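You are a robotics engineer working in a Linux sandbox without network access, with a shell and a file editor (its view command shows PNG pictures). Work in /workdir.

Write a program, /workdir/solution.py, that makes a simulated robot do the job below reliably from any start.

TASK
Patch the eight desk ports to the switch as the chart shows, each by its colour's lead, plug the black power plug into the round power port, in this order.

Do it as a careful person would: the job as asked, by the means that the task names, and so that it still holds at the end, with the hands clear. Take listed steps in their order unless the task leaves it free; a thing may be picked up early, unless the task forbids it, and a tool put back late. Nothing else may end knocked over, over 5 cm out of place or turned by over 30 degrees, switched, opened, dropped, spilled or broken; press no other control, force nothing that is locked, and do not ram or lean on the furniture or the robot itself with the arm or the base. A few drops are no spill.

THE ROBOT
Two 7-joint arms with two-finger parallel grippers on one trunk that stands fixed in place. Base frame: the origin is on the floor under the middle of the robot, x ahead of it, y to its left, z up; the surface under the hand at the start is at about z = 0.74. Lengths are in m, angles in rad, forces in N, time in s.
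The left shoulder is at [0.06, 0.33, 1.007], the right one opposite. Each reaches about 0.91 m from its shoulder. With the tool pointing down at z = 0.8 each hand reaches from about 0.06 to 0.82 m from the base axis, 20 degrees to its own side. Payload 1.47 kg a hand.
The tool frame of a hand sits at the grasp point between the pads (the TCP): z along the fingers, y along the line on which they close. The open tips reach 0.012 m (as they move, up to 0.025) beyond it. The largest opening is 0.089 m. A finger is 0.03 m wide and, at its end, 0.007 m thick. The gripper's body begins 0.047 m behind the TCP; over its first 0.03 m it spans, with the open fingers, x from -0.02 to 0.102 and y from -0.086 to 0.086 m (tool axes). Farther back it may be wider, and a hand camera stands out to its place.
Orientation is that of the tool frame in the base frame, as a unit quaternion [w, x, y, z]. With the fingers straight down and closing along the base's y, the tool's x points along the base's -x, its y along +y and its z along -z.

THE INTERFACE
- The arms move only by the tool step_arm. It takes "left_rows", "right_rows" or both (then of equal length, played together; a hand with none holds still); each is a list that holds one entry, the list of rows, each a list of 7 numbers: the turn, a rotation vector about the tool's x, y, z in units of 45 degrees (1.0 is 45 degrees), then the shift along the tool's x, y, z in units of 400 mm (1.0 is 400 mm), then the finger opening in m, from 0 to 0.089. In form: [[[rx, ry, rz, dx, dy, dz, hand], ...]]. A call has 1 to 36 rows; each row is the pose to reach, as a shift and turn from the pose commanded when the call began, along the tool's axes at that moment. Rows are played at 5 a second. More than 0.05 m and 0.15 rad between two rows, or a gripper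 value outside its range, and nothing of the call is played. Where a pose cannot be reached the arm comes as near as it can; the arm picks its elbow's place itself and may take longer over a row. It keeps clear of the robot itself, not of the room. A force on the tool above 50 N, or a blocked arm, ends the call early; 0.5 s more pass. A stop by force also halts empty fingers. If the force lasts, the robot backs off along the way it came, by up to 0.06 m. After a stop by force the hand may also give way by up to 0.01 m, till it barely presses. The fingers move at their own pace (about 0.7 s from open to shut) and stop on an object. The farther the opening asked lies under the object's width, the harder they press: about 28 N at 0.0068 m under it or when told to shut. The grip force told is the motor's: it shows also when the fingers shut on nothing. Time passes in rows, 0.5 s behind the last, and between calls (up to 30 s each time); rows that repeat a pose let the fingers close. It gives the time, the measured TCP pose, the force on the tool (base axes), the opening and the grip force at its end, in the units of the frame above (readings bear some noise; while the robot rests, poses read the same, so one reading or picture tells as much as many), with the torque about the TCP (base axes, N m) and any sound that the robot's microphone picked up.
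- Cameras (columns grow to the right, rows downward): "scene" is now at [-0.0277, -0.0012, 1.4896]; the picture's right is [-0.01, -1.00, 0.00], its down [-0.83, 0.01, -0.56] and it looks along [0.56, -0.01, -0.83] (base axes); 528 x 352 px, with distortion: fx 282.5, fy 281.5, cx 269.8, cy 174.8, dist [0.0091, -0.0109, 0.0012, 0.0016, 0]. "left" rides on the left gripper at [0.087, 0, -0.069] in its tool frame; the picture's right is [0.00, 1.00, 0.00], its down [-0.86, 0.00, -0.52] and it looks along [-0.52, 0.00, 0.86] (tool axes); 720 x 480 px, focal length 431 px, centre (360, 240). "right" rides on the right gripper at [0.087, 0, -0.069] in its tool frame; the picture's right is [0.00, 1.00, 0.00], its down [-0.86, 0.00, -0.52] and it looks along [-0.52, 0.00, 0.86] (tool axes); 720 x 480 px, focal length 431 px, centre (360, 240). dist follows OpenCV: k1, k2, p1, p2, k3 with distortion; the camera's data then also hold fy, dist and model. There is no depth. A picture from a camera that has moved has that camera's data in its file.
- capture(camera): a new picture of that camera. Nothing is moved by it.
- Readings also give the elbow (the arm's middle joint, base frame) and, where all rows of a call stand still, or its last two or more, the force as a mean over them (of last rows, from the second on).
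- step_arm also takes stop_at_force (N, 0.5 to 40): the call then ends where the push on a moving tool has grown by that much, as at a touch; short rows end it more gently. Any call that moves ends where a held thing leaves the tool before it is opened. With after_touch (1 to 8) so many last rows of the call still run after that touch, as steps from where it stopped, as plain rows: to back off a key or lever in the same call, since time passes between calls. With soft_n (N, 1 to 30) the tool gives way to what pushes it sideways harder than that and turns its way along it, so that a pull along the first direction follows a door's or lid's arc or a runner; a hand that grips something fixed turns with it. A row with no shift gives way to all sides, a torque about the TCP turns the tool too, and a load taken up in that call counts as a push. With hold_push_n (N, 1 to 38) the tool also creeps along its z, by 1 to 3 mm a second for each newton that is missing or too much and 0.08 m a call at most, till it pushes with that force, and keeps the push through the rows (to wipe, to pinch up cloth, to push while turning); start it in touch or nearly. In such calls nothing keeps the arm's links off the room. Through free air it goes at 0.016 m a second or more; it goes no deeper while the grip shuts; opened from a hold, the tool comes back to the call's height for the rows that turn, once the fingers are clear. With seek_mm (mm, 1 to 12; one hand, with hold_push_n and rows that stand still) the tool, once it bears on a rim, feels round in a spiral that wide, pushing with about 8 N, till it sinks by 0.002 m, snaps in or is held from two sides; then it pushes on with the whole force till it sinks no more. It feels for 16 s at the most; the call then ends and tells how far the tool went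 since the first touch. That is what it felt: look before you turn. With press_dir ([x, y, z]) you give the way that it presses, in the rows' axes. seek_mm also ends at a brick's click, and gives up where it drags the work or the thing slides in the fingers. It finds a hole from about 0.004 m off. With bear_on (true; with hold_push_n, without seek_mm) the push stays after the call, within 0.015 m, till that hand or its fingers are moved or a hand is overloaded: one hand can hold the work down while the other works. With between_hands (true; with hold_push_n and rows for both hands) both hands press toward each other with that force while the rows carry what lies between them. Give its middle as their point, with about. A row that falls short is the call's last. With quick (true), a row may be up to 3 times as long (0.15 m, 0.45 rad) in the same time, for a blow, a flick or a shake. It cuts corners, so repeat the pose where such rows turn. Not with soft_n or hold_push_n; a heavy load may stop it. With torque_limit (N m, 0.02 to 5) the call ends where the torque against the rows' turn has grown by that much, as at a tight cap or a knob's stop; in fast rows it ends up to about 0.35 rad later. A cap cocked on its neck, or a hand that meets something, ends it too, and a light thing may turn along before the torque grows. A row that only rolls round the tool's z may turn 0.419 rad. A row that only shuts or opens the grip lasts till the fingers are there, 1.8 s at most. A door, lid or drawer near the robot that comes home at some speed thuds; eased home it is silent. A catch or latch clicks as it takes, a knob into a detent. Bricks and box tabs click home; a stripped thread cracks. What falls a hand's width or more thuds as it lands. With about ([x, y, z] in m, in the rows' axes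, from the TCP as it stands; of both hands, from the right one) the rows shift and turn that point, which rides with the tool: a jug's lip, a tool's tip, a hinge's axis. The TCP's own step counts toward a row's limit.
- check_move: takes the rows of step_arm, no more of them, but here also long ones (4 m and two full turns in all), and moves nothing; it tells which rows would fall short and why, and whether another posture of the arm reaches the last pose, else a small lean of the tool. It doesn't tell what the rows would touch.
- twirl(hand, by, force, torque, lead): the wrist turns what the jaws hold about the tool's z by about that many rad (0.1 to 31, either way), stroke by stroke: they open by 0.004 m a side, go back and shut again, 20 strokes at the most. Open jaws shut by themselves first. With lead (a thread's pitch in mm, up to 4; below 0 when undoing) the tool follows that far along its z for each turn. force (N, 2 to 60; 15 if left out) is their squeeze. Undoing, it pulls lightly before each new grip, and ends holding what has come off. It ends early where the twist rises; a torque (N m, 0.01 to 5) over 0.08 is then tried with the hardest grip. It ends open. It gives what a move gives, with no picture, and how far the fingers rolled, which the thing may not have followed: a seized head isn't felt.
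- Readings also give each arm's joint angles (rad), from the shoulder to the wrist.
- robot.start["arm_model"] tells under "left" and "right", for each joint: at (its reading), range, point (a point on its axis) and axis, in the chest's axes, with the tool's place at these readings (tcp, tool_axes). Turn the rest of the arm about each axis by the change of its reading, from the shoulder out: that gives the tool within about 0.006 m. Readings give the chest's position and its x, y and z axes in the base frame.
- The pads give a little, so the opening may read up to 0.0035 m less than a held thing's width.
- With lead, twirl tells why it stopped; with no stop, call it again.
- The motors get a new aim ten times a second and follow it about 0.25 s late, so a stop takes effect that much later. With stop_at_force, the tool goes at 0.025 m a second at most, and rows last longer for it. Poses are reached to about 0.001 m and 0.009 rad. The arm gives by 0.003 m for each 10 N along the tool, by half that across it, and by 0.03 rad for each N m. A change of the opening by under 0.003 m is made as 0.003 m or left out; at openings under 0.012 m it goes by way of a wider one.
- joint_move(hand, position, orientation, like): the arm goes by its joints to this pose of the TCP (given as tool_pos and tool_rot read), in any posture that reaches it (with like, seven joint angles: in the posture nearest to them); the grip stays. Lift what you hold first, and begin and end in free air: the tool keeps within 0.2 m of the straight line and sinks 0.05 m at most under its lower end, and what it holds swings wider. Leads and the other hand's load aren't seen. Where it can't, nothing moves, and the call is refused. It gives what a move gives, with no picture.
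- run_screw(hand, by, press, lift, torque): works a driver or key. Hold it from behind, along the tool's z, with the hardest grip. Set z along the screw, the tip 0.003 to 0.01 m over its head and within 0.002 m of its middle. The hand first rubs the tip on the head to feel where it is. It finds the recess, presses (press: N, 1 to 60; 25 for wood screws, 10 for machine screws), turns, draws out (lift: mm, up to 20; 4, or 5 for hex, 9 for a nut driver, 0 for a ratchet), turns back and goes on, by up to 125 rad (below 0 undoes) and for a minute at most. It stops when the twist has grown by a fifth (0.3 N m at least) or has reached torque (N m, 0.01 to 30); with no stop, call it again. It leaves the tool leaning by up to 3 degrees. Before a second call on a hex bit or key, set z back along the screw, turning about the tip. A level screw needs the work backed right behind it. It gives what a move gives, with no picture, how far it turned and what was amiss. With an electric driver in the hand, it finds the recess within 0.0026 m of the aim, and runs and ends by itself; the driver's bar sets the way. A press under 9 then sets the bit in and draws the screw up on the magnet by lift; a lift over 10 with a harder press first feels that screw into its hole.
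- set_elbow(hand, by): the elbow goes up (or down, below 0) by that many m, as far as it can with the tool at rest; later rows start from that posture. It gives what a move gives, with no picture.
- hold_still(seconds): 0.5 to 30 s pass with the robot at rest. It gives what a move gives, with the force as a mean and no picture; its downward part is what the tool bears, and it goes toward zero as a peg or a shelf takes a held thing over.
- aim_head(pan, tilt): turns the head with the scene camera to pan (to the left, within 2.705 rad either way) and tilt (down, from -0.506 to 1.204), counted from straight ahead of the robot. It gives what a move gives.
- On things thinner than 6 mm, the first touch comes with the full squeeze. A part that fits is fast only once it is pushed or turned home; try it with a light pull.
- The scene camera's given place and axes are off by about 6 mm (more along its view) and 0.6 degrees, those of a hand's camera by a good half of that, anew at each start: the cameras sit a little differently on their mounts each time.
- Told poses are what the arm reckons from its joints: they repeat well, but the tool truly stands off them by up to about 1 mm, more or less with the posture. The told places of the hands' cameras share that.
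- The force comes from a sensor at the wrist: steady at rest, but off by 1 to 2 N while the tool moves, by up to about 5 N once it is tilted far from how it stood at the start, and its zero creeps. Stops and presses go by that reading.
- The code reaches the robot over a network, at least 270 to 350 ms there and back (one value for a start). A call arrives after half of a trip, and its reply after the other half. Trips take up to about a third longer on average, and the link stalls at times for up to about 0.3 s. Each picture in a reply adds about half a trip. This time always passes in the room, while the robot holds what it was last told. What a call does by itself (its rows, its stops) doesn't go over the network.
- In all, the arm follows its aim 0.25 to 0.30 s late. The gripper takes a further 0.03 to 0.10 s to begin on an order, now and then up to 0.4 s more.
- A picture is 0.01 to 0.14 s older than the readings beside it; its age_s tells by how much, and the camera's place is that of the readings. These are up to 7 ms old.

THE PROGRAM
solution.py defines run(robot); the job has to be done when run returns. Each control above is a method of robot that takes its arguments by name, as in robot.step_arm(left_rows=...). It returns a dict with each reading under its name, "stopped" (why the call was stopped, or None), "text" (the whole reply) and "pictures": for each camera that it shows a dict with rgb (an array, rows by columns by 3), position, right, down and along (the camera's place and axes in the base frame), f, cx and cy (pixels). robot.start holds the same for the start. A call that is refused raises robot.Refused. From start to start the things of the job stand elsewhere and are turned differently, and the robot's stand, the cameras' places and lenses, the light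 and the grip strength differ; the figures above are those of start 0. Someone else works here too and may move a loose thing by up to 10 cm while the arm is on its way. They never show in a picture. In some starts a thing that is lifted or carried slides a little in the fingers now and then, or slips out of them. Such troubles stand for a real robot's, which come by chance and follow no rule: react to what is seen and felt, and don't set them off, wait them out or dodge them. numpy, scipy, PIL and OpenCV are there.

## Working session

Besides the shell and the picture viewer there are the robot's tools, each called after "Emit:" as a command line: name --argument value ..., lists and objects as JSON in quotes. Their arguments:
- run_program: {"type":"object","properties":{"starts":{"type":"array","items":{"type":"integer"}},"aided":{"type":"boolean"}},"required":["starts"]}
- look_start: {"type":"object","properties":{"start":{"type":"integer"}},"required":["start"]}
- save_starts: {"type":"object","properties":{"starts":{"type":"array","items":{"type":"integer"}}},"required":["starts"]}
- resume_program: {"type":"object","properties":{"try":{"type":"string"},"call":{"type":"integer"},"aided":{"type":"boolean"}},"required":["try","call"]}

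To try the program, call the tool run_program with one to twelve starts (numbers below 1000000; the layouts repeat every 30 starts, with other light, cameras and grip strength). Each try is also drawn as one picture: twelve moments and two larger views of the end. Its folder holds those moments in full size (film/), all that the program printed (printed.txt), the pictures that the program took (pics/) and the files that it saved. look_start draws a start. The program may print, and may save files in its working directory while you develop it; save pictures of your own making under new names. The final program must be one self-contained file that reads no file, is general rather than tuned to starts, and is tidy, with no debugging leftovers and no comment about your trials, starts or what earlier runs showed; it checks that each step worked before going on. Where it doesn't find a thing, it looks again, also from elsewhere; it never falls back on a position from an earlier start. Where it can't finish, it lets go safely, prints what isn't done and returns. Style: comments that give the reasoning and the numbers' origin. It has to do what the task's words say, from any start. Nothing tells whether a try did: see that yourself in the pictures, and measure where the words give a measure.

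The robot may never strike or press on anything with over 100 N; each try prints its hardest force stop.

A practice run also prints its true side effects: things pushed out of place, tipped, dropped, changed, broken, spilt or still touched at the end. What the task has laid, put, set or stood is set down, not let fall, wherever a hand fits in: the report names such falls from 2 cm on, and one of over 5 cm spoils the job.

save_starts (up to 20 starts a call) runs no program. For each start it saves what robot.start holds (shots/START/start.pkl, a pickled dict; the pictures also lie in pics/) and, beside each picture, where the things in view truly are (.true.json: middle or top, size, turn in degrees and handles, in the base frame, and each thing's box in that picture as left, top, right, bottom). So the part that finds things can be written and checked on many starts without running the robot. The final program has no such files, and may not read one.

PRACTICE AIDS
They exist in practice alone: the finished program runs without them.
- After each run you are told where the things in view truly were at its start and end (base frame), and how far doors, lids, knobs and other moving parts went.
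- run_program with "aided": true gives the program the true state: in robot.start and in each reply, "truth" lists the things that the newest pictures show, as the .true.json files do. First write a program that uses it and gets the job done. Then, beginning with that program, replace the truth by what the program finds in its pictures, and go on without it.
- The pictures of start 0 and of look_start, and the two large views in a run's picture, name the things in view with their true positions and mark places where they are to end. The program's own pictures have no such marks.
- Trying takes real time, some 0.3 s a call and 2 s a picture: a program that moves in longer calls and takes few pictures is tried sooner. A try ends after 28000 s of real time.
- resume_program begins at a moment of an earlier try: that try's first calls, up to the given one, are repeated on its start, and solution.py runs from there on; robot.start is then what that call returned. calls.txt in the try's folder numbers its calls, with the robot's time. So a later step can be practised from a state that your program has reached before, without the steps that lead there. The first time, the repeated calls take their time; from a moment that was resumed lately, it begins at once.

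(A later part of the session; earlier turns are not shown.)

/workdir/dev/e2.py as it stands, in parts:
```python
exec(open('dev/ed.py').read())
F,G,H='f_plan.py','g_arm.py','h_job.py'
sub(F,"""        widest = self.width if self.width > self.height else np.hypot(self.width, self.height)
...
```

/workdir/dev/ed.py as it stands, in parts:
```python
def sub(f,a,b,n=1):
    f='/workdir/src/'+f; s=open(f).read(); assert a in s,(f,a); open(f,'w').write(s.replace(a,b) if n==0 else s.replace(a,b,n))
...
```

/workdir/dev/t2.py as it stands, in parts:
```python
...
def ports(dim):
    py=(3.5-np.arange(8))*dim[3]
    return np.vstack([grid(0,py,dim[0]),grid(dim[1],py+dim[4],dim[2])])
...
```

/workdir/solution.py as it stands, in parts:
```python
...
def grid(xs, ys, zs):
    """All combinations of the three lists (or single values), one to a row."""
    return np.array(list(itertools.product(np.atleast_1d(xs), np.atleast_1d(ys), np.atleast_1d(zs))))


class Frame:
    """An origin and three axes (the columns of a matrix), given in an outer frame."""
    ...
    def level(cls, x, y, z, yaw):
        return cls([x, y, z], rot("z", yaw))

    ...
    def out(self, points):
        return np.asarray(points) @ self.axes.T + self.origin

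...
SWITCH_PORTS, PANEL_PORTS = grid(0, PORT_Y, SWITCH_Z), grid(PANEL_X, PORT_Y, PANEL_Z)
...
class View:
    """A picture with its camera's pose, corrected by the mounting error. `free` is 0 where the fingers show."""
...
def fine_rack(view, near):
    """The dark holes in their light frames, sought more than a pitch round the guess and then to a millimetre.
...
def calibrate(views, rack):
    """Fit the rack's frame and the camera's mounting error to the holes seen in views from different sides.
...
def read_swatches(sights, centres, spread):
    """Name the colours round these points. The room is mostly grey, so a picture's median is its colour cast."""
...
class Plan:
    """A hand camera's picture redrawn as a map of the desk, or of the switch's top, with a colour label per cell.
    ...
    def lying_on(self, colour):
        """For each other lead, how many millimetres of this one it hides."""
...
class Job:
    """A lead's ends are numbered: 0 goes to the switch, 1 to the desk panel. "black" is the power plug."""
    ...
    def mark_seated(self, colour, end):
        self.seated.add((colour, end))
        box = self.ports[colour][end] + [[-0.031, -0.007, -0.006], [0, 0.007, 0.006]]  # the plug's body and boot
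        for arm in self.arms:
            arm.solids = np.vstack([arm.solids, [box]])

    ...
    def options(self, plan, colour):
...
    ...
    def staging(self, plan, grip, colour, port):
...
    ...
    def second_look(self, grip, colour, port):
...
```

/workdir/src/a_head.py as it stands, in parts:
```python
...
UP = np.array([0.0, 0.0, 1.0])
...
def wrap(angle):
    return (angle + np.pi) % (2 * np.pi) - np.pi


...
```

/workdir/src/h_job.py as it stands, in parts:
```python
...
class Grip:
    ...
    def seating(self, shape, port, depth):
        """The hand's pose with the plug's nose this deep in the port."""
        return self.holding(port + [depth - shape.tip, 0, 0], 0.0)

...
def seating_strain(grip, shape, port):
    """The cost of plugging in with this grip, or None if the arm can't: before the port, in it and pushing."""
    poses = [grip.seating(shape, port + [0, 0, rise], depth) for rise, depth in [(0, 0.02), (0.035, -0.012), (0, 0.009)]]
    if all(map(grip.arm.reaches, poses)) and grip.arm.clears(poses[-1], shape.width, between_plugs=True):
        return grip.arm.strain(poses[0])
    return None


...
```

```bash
        for x, y in [(0.06, 0.24), (0.06, 0.41), (-0.08, 0.41), (-0.08, 0.22)]:
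            self.overview(np.array([x, arm.side * y - 0.015]), arm)

    def survey(self):
        left, right = self.arms
        left.park()
        right.park()
        sights = self.measure_rack(right, self.find_rack())
        self.survey_side(right)
        sights += self.measure_rack(left, [right.rack] * 3)
        chart = self.read_chart(left)
        self.survey_side(left)
        desks = self.read_desks(sights)
        self.ports = {colour: [SWITCH_PORTS[chart.index(colour)], PANEL_PORTS[desks.index(colour)]]
                      for colour in COLOURS}
        self.ports["black"] = [POWER_PORT]

    # Choosing a grip

    def search(self, colour):
        """Plans of the desk, or of the switch's top if the plug is there: first where the lead was last seen,
        then from ever farther places on both sides."""
        side = self.side_of(colour)
        spots = [np.array([x, s * y]) for s in (side, -side)
                 for x, y in [(-0.08, 0.24), (0.1, 0.27), (-0.06, 0.03), (-0.06, 0.45), (0.1, 0.45)]]
        if colour in self.where:
            spots = sorted([self.where[colour], *spots], key=lambda spot: np.linalg.norm(spot - self.where[colour]))
        for spot in spots:
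            plan, view = self.overview(spot)
            on_switch = self.plan_from(self.active, SWITCH_TOP, view)
            yield on_switch if not plan.plugs(colour) and on_switch.plugs(colour) else plan

    def next_end(self, colour, twin_side):
        """The switch comes first, unless the lead's two halves would then have to cross to reach their ports."""
        ends, ports = self.open_ends(colour), self.ports[colour]
        crossing = len(ends) == 2 and twin_side * (ports[0][1] - ports[1][1]) > 1.5 * PITCH
        return 1 if crossing else ends[0]

    def penalty(self, arm, pose):
        """A cost for repeating a grip that has failed."""
        near = [grip for grip in self.failed if np.linalg.norm(grip.pose[:3] - pose[:3]) < 0.015]
        return sum(2.0 if grip.arm is arm and abs(grip.pose[3] - pose[3]) < 0.3 else 1.0 for grip in near)

    def plug_grips(self, plan, colour, plug, port):
        """Ways to plug this one in at once, to move it (1.2 more) or to slide it free (3.2 more)."""
        shape, room = shape_of(colour), plan.finger_room(colour, plug.place)
        note("   plug", plug.place.origin.round(4), round(plug.place.yaw, 2), round(plug.score, 2), room)  # DEBUG
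        if not room:
            return
        along, aside, tips, slide = room
        opening = 0.0 if slide else shape.width + 0.009  # narrow, to fit between a lead's two plugs
        for arm in self.arms:
            for pose, awkward in grips_at(arm, plug.place, [along, aside, 0], tips, opening, 7):
                cost = awkward + 10 * tips + 0.1 * (arm is not self.active) + self.penalty(arm, pose)
                grip = Grip(arm, pose, plug.place, opening, along, aside, cost + (3.2 if slide else 1.2), slide=slide)
                if not slide or arm.clears(grip.slid, opening):
                    yield grip
                strain = seating_strain(grip, shape, port) if along == GRIP_REAR else None
                if strain is not None:
                    yield replace(grip, cost=cost + strain + 10 * abs(pose[5]), direct=True)

    def cable_grips(self, plan, colour, place, trail):
        """Ways to drag the plug at `place` by its cable (2.2 more), with the finger tips all but on the desk."""
        for cost, pinch, opening, aside in sorted(plan.pinches(colour, trail), key=lambda pinch: pinch[0])[:18:3]:
            for arm in self.arms:
                for pose, awkward in grips_at(arm, pinch, [0, aside, 0], 0.0003, opening, 1):
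                    way = np.sign(np.cos(pose[3] - arm.rack.yaw - pinch.yaw))
                    yield Grip(arm, pose, place, opening, aside=way * aside, on_cable=True,
                               cost=2.2 + cost + awkward + self.penalty(arm, pose))

    def options(self, plan, colour):
        """All ways to take hold of the lead in this plan."""
        plugs, ends, side = plan.plugs(colour), self.open_ends(colour), self.side_of(colour)
        for plug in plugs:
            twin_side = plan.twin_side(colour, plug) if len(ends) == 2 else 0
            port = self.ports[colour][self.next_end(colour, twin_side)]
            # The inner plug of a pair goes first, as the outer one would be carried over its twin and twist the
            # lead. But an outer one that lies before the port is moved away first, or it would be buried.
            outer = min(plugs, key=lambda other: -side * other.place.origin[1]).place.origin
            shadowed = len(plugs) == len(ends) == 2 and outer[0] < 0 and side * (outer[1] - port[1]) < 0.05
            trail = plan.trail(colour, plug.place * Frame.level(shape_of(colour).boot, 0, 0, np.pi))
            for grip in itertools.chain(self.plug_grips(plan, colour, plug, port),
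                                        self.cable_grips(plan, colour, plug.place, trail)):
                if twin_side == -side:
                    extra = 4.0 if grip.direct else 0.0 if shadowed else 2.0
                else:
                    extra = 2.0 * shadowed
                if len(ends) == 2 and self.rolled > 2:  # the lead keeps this plug on its side: try the other
                    extra = 3.0 * (np.linalg.norm(plug.place.origin - self.spots[-1]) < 0.025)
                yield replace(grip, cost=grip.cost + (0 if grip.slide else extra), twin_side=twin_side)
        # A hidden plug is drawn out by a cable that ends near it or vanishes by the rack. Not by one that runs to
        # its seated twin, either in the switch or over the switch's front to the panel.
        exits = [[self.ports[colour][0] - [0.033, 0, 0]], grid(0, np.arange(-0.14, 0.13, 0.01), 0)]
        anchors = [plan.cells(point) for end, points in enumerate(exits) if (colour, end) in self.seated
                   for point in points]
        for trail in [way for trail in plan.trails(colour) for way in (trail, trail[::-1])]:
            place = Frame.level(*trail[0, :2], plan.floor, np.arctan2(*(trail[0] - trail[5])[1::-1]))
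            nearest = min([np.linalg.norm(plug.place.origin - place.origin) for plug in plugs], default=1.0)
            doubt = 0.5 + 8 * (nearest if len(plugs) >= len(ends) else rack_distance(trail[0]))
            doubt += 3 * (nearest < 0.03 or any(np.linalg.norm(plan.cells(trail[0]) - cell) < 18 for cell in anchors))
            for grip in self.cable_grips(plan, colour, place, trail):
                yield replace(grip, cost=grip.cost + doubt)

    def elbow_room(self, plan, colour, twins):
        """A map of the distance to the nearest thing that a plug should not be laid on. The inside of a finished
        lead's loop counts too: a plug laid there would have to be fetched from under it."""
        others = ((plan.things(colour) > 0) & (plan.labels != LABEL[colour]) | ~plan.seen).astype(np.uint8)
        for twin in twins:
            plan.fill(others, plan.outline([-0.02, -0.007, 0], [0.023, 0.007, 0.012], twin), 1)
        for name in COLOURS:
            if not self.open_ends(name):
                middle = plan.cells(np.mean(self.ports[name], axis=0) * [1, 1, 0])
                loop = np.argwhere(plan.things(colour) & (plan.labels == LABEL[name]))[:, ::-1]
                loop = loop[np.linalg.norm(loop - middle, axis=1) < 0.24 / plan.CELL]  # about half a lead's length
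                plan.fill(others, np.vstack([middle, loop]), 1)
        return ndimage.distance_transform_edt(others == 0).astype(np.float32) * plan.CELL

    def staging(self, plan, grip, colour, port):
        """A free spot to which this grip can bring the plug, and from which it can then be taken to its port."""
        arm, side, start = grip.arm, self.side_of(colour), grip.place.origin
        twins = [plug.place for plug in plan.plugs(colour) if np.linalg.norm(plug.place.origin - start) > 0.008]
        room = self.elbow_room(plan, colour, twins)
        x, y, turn = grid(np.arange(-0.11, 0.1, 0.015), np.arange(-0.45, 0.44, 0.015), [0, -0.4, 0.4, -0.8, 0.8]).T
        spots, heading = np.c_[x, y, 0 * x], grip.place.yaw + turn
        free = np.min([sample(room, plan.cells(spots + ahead * unit(heading))) for ahead in (-0.04, -0.01, 0.02)], 0)

        # Costs in metres of way. Best is a short, straight move to a place beside the rack's front corner with
        # 40 mm free all round, away from the spots that didn't serve, and without crossing the plug's twin.
        cost = (np.linalg.norm(spots - start, axis=1) + 0.7 * np.hypot(x + 0.03, y - side * 0.26) + 0.1 * np.abs(turn)
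                + 3 * np.maximum(0, 0.04 - free) + 2 * np.maximum(0, 0.2 - np.abs(y + 0.015)))
        spread = 0.14 if self.rolled else min(0.05 + 0.03 * len(self.spots), 0.17)
        for used in self.spots + ([] if grip.direct and not self.rolled else [start]):
            cost += 0.5 * np.maximum(0, 1 - np.linalg.norm(spots - used, axis=1) / spread)
        for twin in twins:
            cost += 10 * np.maximum(0, 0.025 + grip.twin_side * twin.into(spots)[:, 1]) * abs(grip.twin_side)

        # A lead with one end in must stay slack, and a loose one must stay on the desk.
        seated = [at for end, at in enumerate(self.ports[colour]) if end not in self.open_ends(colour)]
        if seated:
            free[np.linalg.norm(spots - seated[0] + [0.05, 0, 0], axis=1) > 0.33] = 0
        elif colour != "black":
            tail = spots - 0.12 * unit(heading)
            free[(tail[:, 0] < FRONT_EDGE) | (tail[:, 1] > LEFT_EDGE)] = 0

        # The gripper's body needs 0.125 from tall things and the fingers 0.04 from low ones. The spot must lie in
        # the ring (0.27 to 0.64) that an upright hand reaches, for an arm that also reaches the port.
        apart = np.linalg.norm(spots[:, None] - np.clip(spots[:, None], arm.solids[:, 0], arm.solids[:, 1]), axis=2)
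        roomy = (apart > np.where(arm.solids[:, 1, 2] > 0.1, 0.125, 0.04)).all(1)
        plain = [Grip(hand, grip_pose(hand, [GRIP_REAR, 0, 0], 0, pitch, 0, 0.0025, 0), Frame.level(0, 0, 0, 0), 0)
                 for hand in self.arms for pitch in (0, 0.08, 0.15)]
        shoulders = [way.arm.shoulder for way in plain if seating_strain(way, shape_of(colour), port) is not None]
        handy = np.any([np.abs(np.linalg.norm((arm.rack.out(spots) - shoulder)[:, :2], axis=1) - 0.455) < 0.185
                        for shoulder in shoulders], axis=0)
        for k in sorted(np.flatnonzero((free > 0.02) & roomy & handy), key=cost.__getitem__)[:300]:
            spot = Frame.level(*spots[k], heading[k])
            goal = grip.moved(spot)
            way = np.linspace(goal, grip.pose, 5 if grip.on_cable else 1, endpoint=False)
            on_desk = arm.rack.into(goal[:3])[0] > FRONT_EDGE + 0.01
            if on_desk and all(arm.reaches(pose) and arm.clears(pose, grip.opening) for pose in way):
                return spot
        return None

    def choose(self, colour):
        """The best grip, the end that it serves and a spot to lay the plug on; three times None if there is none.
        While only poor grips are known it looks from more places, and settles for less with each."""
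        wide = functools.cache(lambda: self.overview(np.array([-0.03, self.side_of(colour) * 0.28]))[0])
        options, sighted = [], False
        for count, plan in enumerate(self.search(colour)):
            if plan.plugs(colour) and not sighted:
                self.where[colour] = np.mean([plug.place.origin[:2] for plug in plan.plugs(colour)], axis=0)
                sighted = True
            options += [(grip, plan) for grip in self.options(plan, colour)]
            options = sorted(options, key=lambda option: option[0].cost)[:25]
            while options and (count >= 3 or sighted and options[0][0].cost < 4.5 + count):
                grip, seen = options.pop(0)
                end = self.next_end(colour, grip.twin_side)
                spot = None if self.rolled or seen.floor else self.staging(seen, grip, colour, self.ports[colour][end])
                if spot is None and (self.rolled or not (grip.direct or grip.slide)):
                    spot = self.staging(wide(), grip, colour, self.ports[colour][end])
                if spot or grip.direct or grip.slide:
                    return grip, end, spot or grip.place
        return None, None, None

    # Handling a lead

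    def second_look(self, grip, colour, port):
        """The grip made exact from right above it; None if the lead isn't there any more."""
        arm = grip.arm
        plan = self.plan_from(arm, grip.place.origin[2])
        if grip.on_cable:
            tips = arm.rack.into(tool_frame(grip.pose).out([0, 0, TIP]))
            heading = grip.pose[3] - arm.rack.yaw
            expected = tips - grip.aside * unit(heading + np.pi / 2)
            pinch, cover = plan.on_cable(colour, expected, heading + np.arange(-0.5, 0.51, 0.1), 0.025)
            pose = grip.pose + np.r_[(arm.rack.axes @ (pinch.origin - expected))[:2], 0, wrap(pinch.yaw - heading), 0, 0]
            usable = cover > 0.45 and arm.clears(shifted(pose, 0.003 * UP), grip.opening - 0.004)
            return replace(grip, pose=pose) if usable else None

        def change(new):
            return np.linalg.norm(new.pose[:3] - grip.pose[:3]) + 0.05 * np.abs(new.pose[3:] - grip.pose[3:]).sum()

        options = [new for plug in plan.plugs(colour) if plan.shows(colour, plug.place)
                   for new in self.plug_grips(plan, colour, plug, port)
                   if new.arm is arm and (grip.direct or not new.direct)]
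        new = min(options, key=lambda option: change(option) + 0.004 * option.cost, default=None)
        return new if new and change(new) < 0.03 else None

    def take(self, grip, colour, port):
        """Carry out the grip. Gives it as it was made, or None if nothing is held."""
        arm = self.use(grip.arm)
        for _ in range(3):  # till the camera looks from where the hand will go down
            hover = shifted(grip.pose, 0.1 * UP)
            if not arm.travel(hover, OPEN if arm.clears(hover, OPEN) else 0.04):
                return None
            grip, first = self.second_look(grip, colour, port), grip
            if grip is None:
                return None
            if np.linalg.norm(grip.pose[:3] - first.pose[:3]) < 0.012:
                break
        arm.move(shifted(grip.pose, 0.1 * UP), opening=grip.opening)
        above = shifted(grip.pose, 0.016 * UP)  # the tips are just over the plug
        if not arm.move(above, step=0.01, stop_at_force=SNAG):
            return None
        arm.settle(above)
        arm.move(grip.pose, step=0.004, stop_at_force=8)
        if arm.pose[2] > grip.pose[2] + (0.007 if grip.on_cable else 0.004):  # a finger stands on something
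            return None
        if grip.slide:  # two seconds to creep into touch; the pads hold the plug better than the desk does
            arm.play([arm.aim] * 10 + arm.path([at_height(grip.slid, arm.aim[2])], 0.003), hold_push_n=4)
            arm.aim = arm.pose
            arm.move(shifted(arm.aim, 0.03 * UP))
            note("   !slid")  # DEBUG
            return None
        arm.jaws(0.0)
        return None if arm.empty else replace(grip, pose=arm.pose)

    def drag(self, grip, spot):
        """Pull a pinched cable along low over the desk, and higher where it snags."""
        arm, goal = grip.arm, grip.moved(spot)
        for lift in (0.005, 0.04, 0.08):
            done = arm.move(*(at_height(pose, goal[2] + lift) for pose in (arm.aim, goal)), step=0.01, stop_at_force=6)
            if done or arm.empty:
                break
        if lift > 0.005 and not arm.empty:
            arm.move(at_height(arm.aim, goal[2] + 0.005), step=0.01, stop_at_force=6)
        return done

    def carry(self, arm, goal, side):
        """Carry a plug. Between the rack's side and its front it goes round the corner, lest the lead catch."""
        here, there = arm.rack.into(arm.aim[:3]), arm.rack.into(goal[:3])
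        top = max(CARRY_Z, goal[2], arm.aim[2] + 0.01)
        ways = [at_height(arm.aim, top), at_height(goal, top), goal]
        edge = RACK_LEFT + 0.07 if side > 0 else RACK_RIGHT - 0.07
        beside, across = sorted([here, there], key=lambda point: -side * point[1])
        if side * beside[1] > side * edge - 0.06 > side * across[1]:
            corner = arm.at([-0.06, side * min(side * edge, side * beside[1]), 0])
            corner[3:] = goal[3:] + (0.3 if beside is here else 0.7) * (arm.aim[3:] - goal[3:])
            ways.insert(1, at_height(corner, top))
        return arm.move(*ways, step=0.025, stop_at_force=SNAG)

    def put_down(self, grip, goal, side):
        """Lower the plug at the goal or, if the lead holds it back, where it was taken."""
        arm = grip.arm
        for pose in (goal, grip.pose):
            if not arm.empty and self.carry(arm, shifted(pose, 0.015 * UP), side):
                break
        if not arm.empty:
            arm.move(at_height(arm.aim, pose[2]), step=0.004, stop_at_force=8)

    def let_go(self, arm, opening):
        """Open and rise. If a lead hangs on a finger, give way to its pull, turn and work the jaws to shed it."""
        arm.jaws(opening)
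        for count in range(12):
            slack = arm.force
            clear = at_height(arm.aim, max(arm.aim[2] + 0.03, CLEAR_Z))
            if arm.move(clear, step=0.02, stop_at_force=SNAG * (1 + count // 4)):
                return
            pull = (arm.force - slack) * [1, 1, 0]
            arm.move(shifted(arm.aim, 0.02 * pull / max(np.linalg.norm(pull), 1)), step=0.01, stop_at_force=SNAG)
            other = arm.aim + [0, 0, 0, 0.8 * (-1) ** (count // 2), 0, 0] if count % 2 else arm.aim
            wide = (0.045, 0.0, OPEN)[count % 3]
            if count > 1 and arm.reaches(other) and arm.clears(other, wide):
                note("   !unhook", count)  # DEBUG
                arm.move(other, opening=wide, stop_at_force=SNAG)
        raise Stuck(f"the {arm.name} hand is caught in a lead")

    def square_up(self, grip, shape, port, way):
        """Grip a plug that lies askew again with the hand rolled, either way: the jaws take the nearest two faces."""
        arm, first, opening = grip.arm, grip, 0.022
        for roll in (0.45 * way, -0.45 * way):
            point, yaw = first.place.out([first.along, 0, 0]), first.pose[3] - arm.rack.yaw
            pose = grip_pose(arm, point, yaw, first.pose[4], roll, 0.001, opening)
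            if not shape.fits(arm.width) and arm.reaches(pose) and arm.clears(pose, opening):
                arm.jaws(opening)
                arm.move(shifted(first.pose, 0.003 * UP), pose, step=0.006, stop_at_force=8)
                arm.jaws(0.0)
                note("   square", roll, arm.width)  # DEBUG
                grip = replace(grip, pose=arm.pose, place=first.place * Frame.level(0, 0, 0.002, 0))
        return replace(grip, direct=grip.direct and seating_strain(grip, shape, port) is not None)

    def tipping(self, grip, spot, way):
        """A pose for laying down a plug held on its side, rolled past its tipping point (0.7 rad) if the arm can,
        so that it settles flat. The lower finger is then just over the desk."""
        arm = grip.arm
        for roll in (0.9 * way, 0.6 * way):
            pose = grip.holding(spot.out(0.023 * UP), spot.yaw, roll)
            if arm.reaches(pose) and arm.clears(pose, 0.03) and arm.can_follow(at_height(pose, CARRY_Z), pose):
                note("   tipping", roll)  # DEBUG
                return pose
        return grip.holding(spot.out((PLUG_AXIS + 0.002) * UP), spot.yaw)

    def shake_out(self, arm, twirl):
        """Lift the lead till it is taut, so that it sheds its twists and crossings; `twirl` adds a half turn."""
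        note("   shake", int(twirl))  # DEBUG
        level = at_height(arm.aim * [1, 1, 1, 1, 1, 0], CARRY_Z)
        higher = [shifted(level, rise * UP) for rise in np.arange(0.02, 0.25, 0.02)]
        rising = list(itertools.takewhile(arm.reaches, higher))
        if arm.move(at_height(arm.aim, CARRY_Z), level, step=0.02, stop_at_force=6) and rising:
            arm.move(*rising, step=0.01, stop_at_force=4)
            high = shifted(arm.aim, -0.03 * UP)
            turned = high + [0, 0, 0, arm.side * np.pi * (1 if arm.bearing(high)[1] < 2.9 else -1), 0, 0]
            if twirl and arm.reaches(turned):
                arm.move(high, turned, at_height(turned, CARRY_Z), at_height(high, CARRY_Z), step=0.02, stop_at_force=6)
            arm.move(at_height(high, CARRY_Z), step=0.02, stop_at_force=6)

    # Plugging in

    def poise(self, grip, colour, port, sweep, side, keen):
        """Bring the plug before and above its port, and see how it sits in the fingers, as the lead's drag may have
        shifted it. `keen` acts on weaker evidence. The black plug doesn't show against the black fingers."""
        arm, shape = grip.arm, shape_of(colour)
        for _ in range(3):
            hover = grip.seating(shape, port + [0, sweep, 0.035], -0.012)
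            if not arm.can_follow(at_height(arm.aim, max(arm.aim[2], CARRY_Z)), hover,
                                  grip.seating(shape, port, 0), grip.seating(shape, port, 0.015)):
                return False
            if not self.carry(arm, hover, side):
                return False
            if shape is POWER_PLUG:
                return True
            slip, evidence = slip_in_hand(arm.look(), arm.frame * grip.in_tool, colour)
            if slip is None:
                return False
            if evidence < (0.03 if keen else 0.1):
                return True
            grip.allow_for(slip)
            keen = False
            note("   !allow", grip.pose.round(3))  # DEBUG
            if seating_strain(grip, shape, port) is None:
                return False
        return False

    def feel_for_port(self, arm, nose, shape):
        """Aim the nose 5.5 mm into the port, and if need be round it. Entering takes up to 7 N, while the face
        resists with 8 N and more. Gives the pose in which the plug will be home, or None."""
        felt = []
        for dy, dz in [(0, 0), (0, 0.0025), (0.002, 0), (-0.002, 0), (0, -0.0025)]:
            if dy or dz:
                arm.move(nose(-0.004, dy, dz))
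            rest = arm.force
            if not arm.move(nose(0.0055, dy, dz), step=0.004) or arm.empty:
                return None
            note("  probe", dy, dz, (arm.force - rest).round(1))  # DEBUG
            felt.append(((rest - arm.force)[0], dy, dz))
            if felt[-1][0] < 7.5 or "snap" in arm.heard:
                return nose(shape.tip - shape.front, dy, dz)
            arm.move(nose(-0.004, dy, dz))
        push, dy, dz = min(felt)
        if shape is POWER_PLUG and push < 13:  # its pin is shorter, so the probe may already feel the catch
            arm.move(nose(-0.004, dy, dz))
            return nose(shape.tip - shape.front, dy, dz)
        return None

    def ease(self, arm):
        """Take the load off the plug by aiming where the hand is; a tenth more makes up for the arm's friction."""
        arm.move(shifted(arm.aim, (arm.pose[:3] - arm.aim[:3]) * 1.1))

    def press(self, arm, home, rest):
        """Push ever harder till the latch snaps, and tell whether it has.

        The arm gives some 0.65 mm for each newton, so the push is set by aiming beyond home; the aim also rises
        against the hand's sag and yields to side loads. It goes a little past the 35 N that a push fit may take,
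        and stays under the robot's stop at 50 N. A hand that gets past home or off the axis has missed the port.
        """
        ahead, aside, beyond = arm.rack.axes[:, 0], np.zeros(3), 0.005
        while beyond < 0.036 and not arm.empty and "snap" not in arm.heard:
            arm.move(shifted(home, beyond * (ahead + 0.15 * UP) + aside), step=0.004)
            load = arm.force - rest
            push = -load @ ahead
            past, *off_axis = (arm.pose - home)[:3] @ arm.rack.axes
            if arm.reading["stopped"] or push > 39 or past > 0.005 or np.hypot(*off_axis) > 0.0038:
                break
            aside += (load + push * ahead) / 5000
            beyond += min(0.005, (44 - push) / 2000)
        if "snap" not in arm.heard:
            self.ease(arm)
        if "snap" in arm.heard:
            # The latch takes 4 mm short of home, perhaps just as a push ends. Some 15 N see the plug right in.
            arm.move(shifted(arm.aim, arm.pose[:3] - arm.aim[:3] + 0.010 * ahead), step=0.004)
            self.ease(arm)
        return "snap" in arm.heard

    def is_caught(self, arm, home):
        """Is the nose inside the port? Then it resists a wiggle of 2.5 mm, where one on the face would slide."""
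        across = arm.rack.axes[:, 1]
        if arm.empty or np.linalg.norm((home - arm.pose)[:3]) > 0.008:
            return False
        here, forces = arm.aim, []
        for aside in (0.0025, -0.0025, 0.0):
            arm.move(shifted(here, aside * across))
            forces.append(arm.force @ across)
        note("   caught", forces)  # DEBUG
        return forces[1] - forces[0] > 7

    def insert(self, grip, colour, port, side):
        """Try twice to seat the held plug. If that fails, the hand ends up drawn back above the port."""
        arm, shape = grip.arm, shape_of(colour)
        ahead, across = arm.rack.axes.T[:2]

        def nose(depth, dy=0.0, dz=0.0):  # half a millimetre high, as the lead's weight tips the plug
            return grip.seating(shape, port + [0, dy + arm.drift, dz + 0.0005], depth)

        def back_to(depth):
            return shifted(arm.aim, (nose(depth) - arm.aim)[:3] @ ahead * ahead)

        # Leads from the panel hang down before the switch. The fingers sweep them aside by coming along its face,
        # above the seated plugs; the second time they come from the other side.
        for retry, sweep in enumerate((side * 0.06, -side * 0.04) if port[0] == 0 else (0.0, 0.0)):
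            if not arm.reaches(nose(-0.012, sweep, 0.035)):
                sweep /= 3
            if not self.poise(grip, colour, port, sweep, side, keen=retry > 0):
                return False
            ways = [nose(-0.003, sweep, 0.024), nose(-0.003, 0, 0.024)] if sweep else [nose(-0.01)]
            back = 0.0
            if arm.move(*ways, nose(-0.004), step=0.012, stop_at_force=SNAG):
                arm.settle(nose(-0.004))
                arm.look()  # DEBUG
                arm.heard, rest = "", arm.force
                home = self.feel_for_port(arm, nose, shape)
                if home is not None and not self.press(arm, home, rest) and self.is_caught(arm, home):
                    # The plug has slid back in the fingers, which now meet the rack first: take it farther back.
                    back = 0.007
                    note("   regrip")  # DEBUG
                    arm.jaws(shape.width + 0.004)
                    arm.move(shifted(arm.aim, -back * ahead), step=0.004, stop_at_force=SNAG)
                    arm.jaws(0.0)
                    self.press(arm, shifted(home, -back * ahead), rest)
                if "snap" in arm.heard:
                    arm.drift += 0.5 * np.clip((arm.pose - nose(0))[:3] @ across, -0.002, 0.002)
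                    return True
                arm.move(back_to(-0.004 - back), step=0.004)
            if arm.empty:
                break
            away = back_to(-0.012 - back)
            arm.move(away, at_height(away, nose(0, 0, 0.035)[2]), step=0.012, stop_at_force=2 * SNAG)
            if back:
                break
        return False

    def use_plug(self, grip, colour, end, spot):
        """Seat the held plug if it is held fit for that, else lay it on `spot` for a better grip."""
        arm, port, shape, side = grip.arm, self.ports[colour][end], shape_of(colour), self.side_of(colour)
        note("   width", arm.width, "" if shape.fits(arm.width) else "!odd")  # DEBUG
        way = (-1) ** self.rolled
        if colour != "black" and not shape.fits(arm.width):
            grip = self.square_up(grip, shape, port, way)
        if arm.empty:
            return False
        if colour != "black" and not shape.fits(arm.width):
            self.rolled += 1
            self.shake_out(arm, twirl=self.rolled % 3 == 0)
            self.put_down(grip, self.tipping(grip, spot, way), side)
            return False
        if grip.direct and shape.fits(arm.width):
            if self.insert(grip, colour, port, side):
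                return True
            self.balked += 1
            if self.balked > 1 and colour != "black" and not arm.empty:  # the lead may be tangled
                if self.carry(arm, at_height(grip.moved(spot), CARRY_Z), side):
                    self.shake_out(arm, twirl=False)
        self.put_down(grip, grip.moved(spot), side)
        note("   lost" * arm.empty)  # DEBUG
        return False

    # The order of work

    def attempt(self, colour):
        """Handle the lead once, from a fresh look to an empty hand."""
        grip, end, spot = self.choose(colour)
        if grip is None:
            note("   no grip")  # DEBUG
            self.where.pop(colour, None)
            return
        arm = grip.arm
        note("   grip", arm.name, grip.pose.round(3), "cost %.2f" % grip.cost, f"direct{end}" * int(grip.direct), f"cable{grip.opening * 1000:.0f}" * int(grip.on_cable), "slide" * bool(grip.slide), "front" * (grip.along > 0), "outer" * int(grip.twin_side == -self.side_of(colour)))  # DEBUG
        note("   spot", spot.origin.round(3), round(spot.yaw, 2))  # DEBUG
        held = self.take(grip, colour, self.ports[colour][end])
        note("   not taken" * (held is None))  # DEBUG
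        if held is None or held.on_cable and not self.drag(held, spot):
            self.failed.append(grip)
        elif not held.on_cable and self.use_plug(held, colour, end, spot):
            self.let_go(arm, shape_of(colour).width + 0.005)  # any wider would press on the neighbours
            self.mark_seated(colour, end)
            self.afresh()
            return
        if held:
            self.spots.append(spot.origin)
            self.where[colour] = arm.rack.into(arm.aim[:3])[:2]
        self.let_go(arm, grip.opening)
        if arm.contorted:
            arm.park()

    def free_hand(self):
        """Lower what the hand holds till it bears on something, let go and withdraw."""
        arm = self.active
        arm.aim = arm.pose
        if arm.opening == 0 and not arm.empty:
            arm.move(at_height(arm.aim, TABLE + 0.028), step=0.01, stop_at_force=5)
        if not arm.parked:
            self.let_go(arm, max(arm.width, 0.022))
            arm.park()

    def plug_in(self, colour):
        """Seat a lead's plugs. After eight attempts at one it is left till the other leads are out of its way."""
        self.afresh()
        while self.open_ends(colour) and self.attempts < 8:
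            note("==", colour, len(self.ports[colour]) - len(self.open_ends(colour)), self.active.reading["clock"])  # DEBUG
            if self.active.reading["clock"] > TIME_LIMIT:
                raise Stuck("it is taking too long")
            self.attempts += 1
            try:
                self.attempt(colour)
            except self.robot.Refused:
                note("!refused")  # DEBUG
                self.free_hand()
        self.active.park()

    def inspect(self):
        """Look at the rack from both sides; a port whose hole shows has lost its plug and is to be done again."""
        sights = [self.face_ports(side, 0.17) for side in (-1, 1)]
        self.active.park()
        for colour, end in sorted(self.seated):
            port = self.ports[colour][end]
            if colour != "black" and any(sight_port(view, rack, port, 0.002) is not None for view, rack in sights):
                note("!empty", colour, end)  # DEBUG
                self.seated.remove((colour, end))

    def undone(self):
        return [colour for colour in LABEL if colour not in self.ports or self.open_ends(colour)]

    def patch(self):
        """Do the open leads. Those nearest to the rack's front go first, before the loops of others come to lie
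        on them; and a lead waits for any that lies across it (by over half a cable's width)."""
        def rank(name):
            away = np.linalg.norm(self.where.get(name, (0.15, 0.2)) - np.array([-0.06, -0.015]))
            return away + 0.5 * sum(self.over[other, name] > self.over[name, other] + 2.5 for other in waiting)

        waiting = [colour for colour in self.undone() if colour != "black"]
        while waiting:
            colour = min(waiting, key=rank)
            waiting.remove(colour)
            self.plug_in(colour)

    def work(self):
        self.survey()
        for _ in range(4):
            self.patch()
            note("== check 0", self.active.reading["clock"])  # DEBUG
            self.inspect()
            if self.undone() == ["black"]:  # the power goes in last
                self.plug_in("black")
                note("== end 0", self.active.reading["clock"])  # DEBUG
                self.inspect()
            if not self.undone():
                return


def run(robot):
    job = Job(robot)
    try:
        job.work()
    except Exception as error:  # whatever ends the work, the hand must not be left holding a lead
        note("!crash", __import__("traceback").format_exc())  # DEBUG
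        print("Giving up:", error)
        with contextlib.suppress(Stuck, robot.Refused):
            job.free_hand()
    undone = ["the power plug" if colour == "black" else f"the {colour} lead" for colour in job.undone()]
    print("Not plugged in: " + ", ".join(undone) if undone else "All eight leads and the power plug are in.")
E
cat > final.sh <<'E'
#!/bin/bash
cd /workdir && cat src/*.py | grep -v '# DEBUG$' > solution.py && python3 -c "import ast;ast.parse(open('solution.py').read())"
E
chmod +x final.sh; ./final.sh; wc solution.py; awk 'length>120{print FILENAME": "FNR": "length}' solution.py
cat > dev/cmp.py <<'E'
import ast,glob,difflib
def funcs(src):
    tree=ast.parse(src); out={}
    def strip(n):
        if getattr(n,'body',None) and isinstance(n.body,list) and isinstance(n.body[0],ast.Expr) and isinstance(getattr(n.body[0],'value',None),ast.Constant): n.body=n.body[1:] or [ast.Pass()]
    for n in ast.walk(tree): strip(n)
    for n in tree.body:
        if isinstance(n,ast.ClassDef):
            for m in n.body: out[n.name+'.'+(m.name if hasattr(m,'name') else ast.unparse(m)[:12])]=ast.unparse(m)
        else: out[n.name if hasattr(n,'name') else ast.unparse(n).split('=')[0]]=ast.unparse(n)
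    return out
old=''.join(l for f in sorted(glob.glob('/workdir/dev/src_v5/*.py')) for l in open(f) if not l.rstrip().endswith('# DEBUG'))
a,b=funcs(old),funcs(open('/workdir/solution.py').read())
same=0
for k in sorted(set(a)|set(b)):
    if a.get(k)==b.get(k): same+=1; continue
    print('##',k)
    for l in difflib.unified_diff(a.get(k,'').split('\n'),b.get(k,'').split('\n'),lineterm='',n=0):
        if l[:2] not in('--','++','@@'): print(l[0],l[1:].strip()[:210])
print(same,'same')
E
python3 dev/cmp.py | grep '^##\|same' | tr '\n' ' '
```

```text
 1714 11705 93410 solution.py
solution.py: 1002: 121
solution.py: 1343: 121
## Arm.clears ## Arm.look ## Arm.path ## Job.afresh ## Job.cable_grips ## Job.choose ## Job.ease ## Job.elbow_room ## Job.insert ## Job.inspect ## Job.mark_seated ## Job.next_end ## Job.options ## Job.overview ## Job.patch ## Job.plug_grips ## Job.plug_in ## Job.press ## Job.second_look ## Job.shake_out ## Job.side_of ## Job.staging ## Plan.__init__ ## Plan.finger_room ## Plan.lying_on ## Plan.match_plugs ## Plan.pinches ## Plan.templates ## Plan.trail ## View.on_level ## calibrate ## fine_rack ## grips_at ## name_swatches ## read_swatches ## run 176 same 
```

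```bash
cd /workdir; python3 - <<'E'
exec(open('dev/ed.py').read())
sub('h_job.py','''    poses = [grip.seating(shape, port + [0, 0, rise], depth) for rise, depth in [(0, 0.02), (0.035, -0.012), (0, 0.009)]]
''','''    poses = [grip.seating(shape, port + rise * UP, depth) for rise, depth in [(0, 0.02), (0.035, -0.012), (0, 0.009)]]
''')
sub('h_job.py','''            pose = grip.pose + np.r_[(arm.rack.axes @ (pinch.origin - expected))[:2], 0, wrap(pinch.yaw - heading), 0, 0]
''','''            dx, dy, _ = arm.rack.axes @ (pinch.origin - expected)
            pose = grip.pose + [dx, dy, 0, wrap(pinch.yaw - heading), 0, 0]
''')
E
./final.sh; cat dev/o2.py; cat dev/lib.py | head -50; cat dev/off.py | head -40
```

```text
exec(open('/workdir/dev/off.py').read())
ims=[]
for a in sys.argv[1:]:
    run,colour,n,*seat=a.split(':'); run=sorted(glob.glob(f'/workdir/runs/*_start{run}/shot020.pkl'))[-1].split('/')[-2]
    d=shot(run,int(n)); job=offjob(d,[(colour,int(e)) for e in seat]); t=time.time(); plan=Plan(d['view'],d['frame'],job.arms[0].solids)
    if plan.trails(colour): job.where[colour]=np.mean(np.vstack(plan.trails(colour)),0)[:2]
    ops=sorted(job.options(plan,colour),key=lambda g:g.cost)
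    print(a,[(p.place.origin[:2].round(3).tolist(),round(float(p.place.yaw),2),round(p.score,2)) for p in plan.plugs(colour)],len(ops),'%.1fs'%(time.time()-t))
    im=draw(plan,[colour],crop=False)[::-1,::-1].copy()
    for k,g in enumerate(ops[:1]+[o for o in ops if o.on_cable][:1]):
        sp=job.staging(plan,g,colour,job.ports[colour][0])
        print('  ',g.arm.name,round(g.cost,2),'cable'*g.on_cable,'slide'*bool(g.slide),'direct'*int(g.direct),g.opening,g.along,g.aside,g.twin_side,None if sp is None else sp.origin)
        if k: continue
        f=tool_frame(g.pose)
        for s in (-1,1):
            q=plan.cells(d['frame'].into(f.out(grid([-0.012,0.012],s*(g.opening/2+np.array([0,0.007])),TIP))))[[0,1,3,2]]
            cv2.polylines(im,[np.round(q*16).astype(np.int32)],True,(255,0,255),1,cv2.LINE_AA,4)
        if sp: cv2.arrowedLine(im,*[tuple(int(v) for v in plan.cells(p)) for p in (g.place.origin,sp.origin)],(255,255,255),1)
    r,c=np.nonzero(plan.seen); ims.append(im[r.min():r.max(),c.min():c.max()][::-1,::-1].copy())
mont(ims,4,'v/a.png',1.0)
import glob, pickle, json, sys, time
sys.path.insert(0,'/workdir')
from mont import mont
exec(''.join(open(f).read() for f in sorted(glob.glob('/workdir/src/*.py'))))
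np.set_printoptions(precision=4,suppress=True,linewidth=160)
def loadpic(f):
    if f.endswith('.pkl'):
        return list(pickle.load(open(f,'rb'))['pictures'].values())[0]
    p=json.load(open(f[:-4]+'.json')); p['rgb']=cv2.imread(f)[:,:,::-1].copy(); return p
def start(s): return pickle.load(open(f'/workdir/shots/{s}/start.pkl','rb'))
def shot(run,n):
    d=pickle.load(open(f'/workdir/runs/{run}/shot{n:03d}.pkl','rb'))
    d['pic']['rgb']=cv2.imdecode(d['pic']['rgb'],1)
    d['view']=View(d['pic'],d['error'],d['opening'])
    d['bgr']=d['pic']['rgb'][:,:,::-1].copy()
    d['frame']=None if d['rack'] is None else Frame.level(*d['rack'])
    return d
def startshots(starts=range(30)):
    for s in starts:
        st=start(s); rack=rough_rack(View(st['pictures']['scene']))[1]
        rack=Frame.level(round(rack.origin[0]/0.05+0.15)*0.05,round((rack.origin[1]-0.015)/0.05)*0.05+0.015,TABLE,0)
        for h in ('left','right'):
            t=json.load(open(f'/workdir/shots/{s}/pics/000_{h}.true.json'))['things']
            yield dict(name=f's{s}{h[0]}',view=View(st['pictures'][h],opening=0.089),truth=t,frame=rack,pic=st['pictures'][h],opening=0.089,error=np.zeros(6))
PAL=np.array([[90,90,90],[0,0,255],[0,128,255],[0,255,255],[0,200,0],[255,80,0],[200,0,140],[200,140,255],[255,255,255],[0,0,0]],np.uint8)
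def draw(plan,colours=None,labels=False,crop=True):
    im=np.clip(plan.rgb[:,:,::-1]*140,0,255).astype(np.uint8)
    if labels: im=PAL[plan.labels]
    im=np.ascontiguousarray(im); im[~plan.seen]//=2
    for c in colours if colours is not None else LABEL:
        for p in plan.plugs(c):
            q=plan.cells(p.place.out([[-0.013,-0.009,0.006],[0.01,-0.009,0.006],[0.023,0,0.006],[0.01,0.009,0.006],[-0.013,0.009,0.006]]))
            cv2.polylines(im,[np.round(q*16).astype(np.int32)],True,(255,255,0),1,cv2.LINE_AA,4)
            plan.txt=getattr(plan,'txt',[])+[(q[2],'%s%d'%(c[0],p.score*100))]
    im=im[::-1,::-1].copy()
    for q,t in getattr(plan,'txt',[]): cv2.putText(im,t,(int(im.shape[1]-q[0])-12,int(im.shape[0]-q[1])-3),0,0.35,(0,255,255),1)
    plan.txt=[]
    if crop and plan.seen.any():
        r,c=np.nonzero(plan.seen[::-1,::-1]); im=im[r.min():r.max(),c.min():c.max()]
    return im
exec(open('/workdir/dev/lib.py').read())
def note(*a): print(*a) if VERB else None
VERB=False
class Stub:
    class Refused(Exception): pass
    def __init__(s): s.start=start(0)
DESK=['red','yellow','green','blue','orange','purple','white','pink']; SW=['yellow','blue','red','green','purple','pink','orange','white']
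def offjob(d, seated=()):
    job=Job(Stub())
    for a in job.arms:
        a.rack=d['frame']; a.solids=np.vstack([SOLIDS, CHART_STEPS+[0.24,0.235,0]])
    job.ports={c:[SWITCH_PORTS[SW.index(c)],PANEL_PORTS[DESK.index(c)]] for c in COLOURS}; job.ports['black']=[POWER_PORT]
    for c,e in seated: job.mark_seated(c,e)
    return job
```

```bash
cd /workdir; cat > dev/reg.py <<'E'
import glob,pickle,types,sys,numpy as np,cv2
def mod(name,src):
    m=types.ModuleType(name); sys.modules[name]=m; exec(src,m.__dict__); return m
old=mod('old',''.join(l for f in sorted(glob.glob('/workdir/dev/src_v5/*.py')) for l in open(f) if not l.rstrip().endswith('# DEBUG')))
new=mod('new',open('/workdir/solution.py').read())
DESK=['red','yellow','green','blue','orange','purple','white','pink']; SW=['yellow','blue','red','green','purple','pink','orange','white']
class Stub:
    start=pickle.load(open('/workdir/shots/0/start.pkl','rb'))
def load(run,n):
    d=pickle.load(open(f'/workdir/runs/{run}/shot{n:03d}.pkl','rb')); d['pic']['rgb']=cv2.imdecode(d['pic']['rgb'],1); return d
def res(m,run,n,colours):
    d=load(run,n); view=m.View(d['pic'],d['error'],d['opening']); rack=m.Frame.level(*d['rack'])
    job=m.Job(Stub)
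    for a in job.arms: a.rack=rack
    job.ports={c:[m.SWITCH_PORTS[SW.index(c)],m.PANEL_PORTS[DESK.index(c)]] for c in m.COLOURS}; job.ports['black']=[m.POWER_PORT]
    job.mark_seated('yellow',0); job.mark_seated('yellow',1); job.mark_seated('blue',0); job.mark_seated('pink',1)
    plan=m.Plan(view,rack,job.arms[0].solids); out=[]
    for c in colours:
        ops=sorted(job.options(plan,c),key=lambda g:g.cost)
        out+=[np.r_[g.pose,g.cost] for g in ops]+[np.array(list(plan.lying_on(c).values()))]
        for g in ops[:1]+[o for o in ops if o.on_cable][:1]:
            sp=job.staging(plan,g,c,job.ports[c][0]); out.append(np.zeros(0) if sp is None else sp.origin)
            job.plan_from=lambda *a:plan
            s=job.second_look(g,c,job.ports[c][0]); out.append(np.zeros(0) if s is None else s.pose)
    return np.concatenate(out)
for run,n,cs in [('026_start145',69,['blue']),('026_start145',74,['pink','purple']),('026_start153',5,['black','orange']),('026_start169',14,['red','green','white'])]:
    a,b=res(old,run,n,cs),res(new,run,n,cs); print(run,n,a.shape,b.shape,np.abs(a-b).max() if a.shape==b.shape and len(a) else None)
r=[]
for m in (old,new):
    vs=[m.View(d['pic'],np.zeros(6),d['opening']) for d in (load('026_start145',k) for k in range(4))]
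    rack=m.fine_rack(vs[0],m.Frame.level(0.6,0.11,0.74,0))[1]; fit=m.calibrate(vs,rack)
    print(fit[0].origin,fit[1],m.read_swatches([(v,fit[0]) for v in vs],m.PANEL_PORTS,m.grid(0,[-0.0095,0,0.0095],[-0.0095,0.0095])))
E
time python3 dev/reg.py; python3 dev/cmp.py | awk '/^## /{p=($2 ~ /Job.(choose|insert|inspect|overview|patch|press|shake_out|plug_in|afresh|next_end|side_of)|^run|Arm/)} p'; python3 - <<'E'
import ast,re,collections
src=open('/workdir/solution.py').read(); t=ast.parse(src)
loads=collections.Counter(n.id for n in ast.walk(t) if isinstance(n,ast.Name) and isinstance(n.ctx,ast.Load))+collections.Counter(n.attr for n in ast.walk(t) if isinstance(n,ast.Attribute) and isinstance(n.ctx,ast.Load))
defs={n.name for n in ast.walk(t) if isinstance(n,(ast.FunctionDef,ast.ClassDef))}|{n.id for n in ast.walk(t) if isinstance(n,ast.Name) and isinstance(n.ctx,ast.Store)}|{n.attr for n in ast.walk(t) if isinstance(n,ast.Attribute) and isinstance(n.ctx,ast.Store)}|{a.asname or a.name for n in ast.walk(t) if isinstance(n,(ast.Import,ast.ImportFrom)) for a in n.names}
print('unused',sorted(d for d in defs if not loads[d]))
import builtins
args={a.arg for n in ast.walk(t) if isinstance(n,ast.arguments) for a in n.args+n.kwonlyargs+[x for x in (n.vararg,n.kwarg) if x]}
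print('undefined',sorted({n.id for n in ast.walk(t) if isinstance(n,ast.Name)}-defs-args-set(dir(builtins))))
for f in ast.walk(t):
    if isinstance(f,ast.FunctionDef):
        L={n.id for n in ast.walk(f) if isinstance(n,ast.Name) and isinstance(n.ctx,ast.Load)}
        u=({n.id for n in ast.walk(f) if isinstance(n,ast.Name) and isinstance(n.ctx,ast.Store)}|{a.arg for a in f.args.args})-L-{'_','self'}
        if u: print(f.name,u)
E
```

```text
026_start145 69 (431,) (431,) 0.0
026_start145 74 (3508,) (3508,) 0.0
026_start153 5 (1931,) (1931,) 0.0
026_start169 14 (1143,) (1143,) 0.0
[0.59968722 0.11329656 0.74004682] [-0.00164957 -0.00387833 -0.00533057 -0.00414192  0.00334256  0.0006057 ] (None, 1.0)
[0.59968722 0.11329656 0.74004682] [-0.00164957 -0.00387833 -0.00533057 -0.00414192  0.00334256  0.0006057 ] (None, 1.0)
## Arm.clears
- points = self.rack.into(tool_frame(pose).out(hand))[:, None] + np.array([0, 0.012, 0.03])[:, None, None, None] * UP
+ rises = np.array([0, 0.012, 0.03])[:, None, None, None] * UP
+ points = self.rack.into(tool_frame(pose).out(hand))[:, None] + rises
## Arm.look
- view = View(reply['pictures'][self.name], self.error, self.width)
- return view
+ return View(reply['pictures'][self.name], self.error, self.width)
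## Arm.path
- count = max(1, int(np.ceil(max(np.linalg.norm(way[:3] - here[:3]) / step, np.abs(way[3:] - here[3:]).sum() / turn))))
+ steps = max(np.linalg.norm(way[:3] - here[:3]) / step, np.abs(way[3:] - here[3:]).sum() / turn)
+ count = max(1, int(np.ceil(steps)))
## Job.afresh
- self.rolled = self.balked = self.misses = 0
+ self.rolled = self.balked = self.attempts = 0
## Job.choose
- self.where[colour], sighted = (np.mean([plug.place.origin[:2] for plug in plan.plugs(colour)], axis=0), True)
- options = sorted(options + [(grip, plan) for grip in self.options(plan, colour)], key=lambda option: option[0].cost)[:25]
+ self.where[colour] = np.mean([plug.place.origin[:2] for plug in plan.plugs(colour)], axis=0)
+ sighted = True
+ options += [(grip, plan) for grip in self.options(plan, colour)]
+ options = sorted(options, key=lambda option: option[0].cost)[:25]
## Job.insert
+ 
+ def back_to(depth):
+ return shifted(arm.aim, (nose(depth) - arm.aim)[:3] @ ahead * ahead)
- arm.move(shifted(arm.aim, (nose(-0.004 - back) - arm.aim)[:3] @ ahead * ahead), step=0.004)
+ arm.move(back_to(-0.004 - back), step=0.004)
- away = shifted(arm.aim, (nose(-0.012 - back) - arm.aim)[:3] @ ahead * ahead)
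+ away = back_to(-0.012 - back)
## Job.inspect
- if colour != 'black' and any((sight_port(view, rack, self.ports[colour][end], 0.002) is not None for view, rack in sights)):
+ port = self.ports[colour][end]
+ if colour != 'black' and any((sight_port(view, rack, port, 0.002) is not None for view, rack in sights)):
## Job.next_end
- ends = self.open_ends(colour)
- crossing = len(ends) == 2 and twin_side * (self.ports[colour][0][1] - self.ports[colour][1][1]) > 1.5 * PITCH
+ ends, ports = (self.open_ends(colour), self.ports[colour])
+ crossing = len(ends) == 2 and twin_side * (ports[0][1] - ports[1][1]) > 1.5 * PITCH
## Job.overview
- options.append((abs(short) + 0.03 * (hand is not self.active), hand, shifted(pose, -short * unit(hand.azimuth(pose)))))
+ pose = shifted(pose, -short * unit(hand.azimuth(pose)))
+ options.append((abs(short) + 0.03 * (hand is not self.active), hand, pose))
## Job.patch
+ 
+ def rank(name):
+ away = np.linalg.norm(self.where.get(name, (0.15, 0.2)) - np.array([-0.06, -0.015]))
+ return away + 0.5 * sum((self.over[other, name] > self.over[name, other] + 2.5 for other in waiting))
- colour = min(waiting, key=lambda name: np.linalg.norm(self.where.get(name, (0.15, 0.2)) - np.array([-0.06, -0.015])) + 0.5 * sum((self.over[other, name] > self.over[name, other] + 2.5 for other in waiting)))
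+ colour = min(waiting, key=rank)
## Job.plug_in
- while self.open_ends(colour) and self.misses < 8:
+ while self.open_ends(colour) and self.attempts < 8:
- self.misses += 1
+ self.attempts += 1
- except self.robot.Refused as error:
+ except self.robot.Refused:
## Job.press
- arm.move(shifted(arm.aim, (arm.pose[:3] - arm.aim[:3]) * 1.1))
+ if 'snap' not in arm.heard:
+ self.ease(arm)
+ if 'snap' in arm.heard:
+ arm.move(shifted(arm.aim, arm.pose[:3] - arm.aim[:3] + 0.01 * ahead), step=0.004)
+ self.ease(arm)
## Job.shake_out
- rising = list(itertools.takewhile(arm.reaches, [shifted(level, rise * UP) for rise in np.arange(0.02, 0.25, 0.02)]))
+ higher = [shifted(level, rise * UP) for rise in np.arange(0.02, 0.25, 0.02)]
+ rising = list(itertools.takewhile(arm.reaches, higher))
## Job.side_of
- return 1 if self.where.get(colour, self.ports[colour][0])[1] > -0.015 else -1
+ return 1 if self.where.get(colour, self.ports[colour][0])[1] > (RACK_LEFT + RACK_RIGHT) / 2 else -1
## run
- except (Stuck, robot.Refused) as error:
+ except Exception as error:
unused ['_', '__init__', '__mul__', 'run']
undefined []
real	0m36.048s
user	0m35.117s
sys	0m0.637s
```

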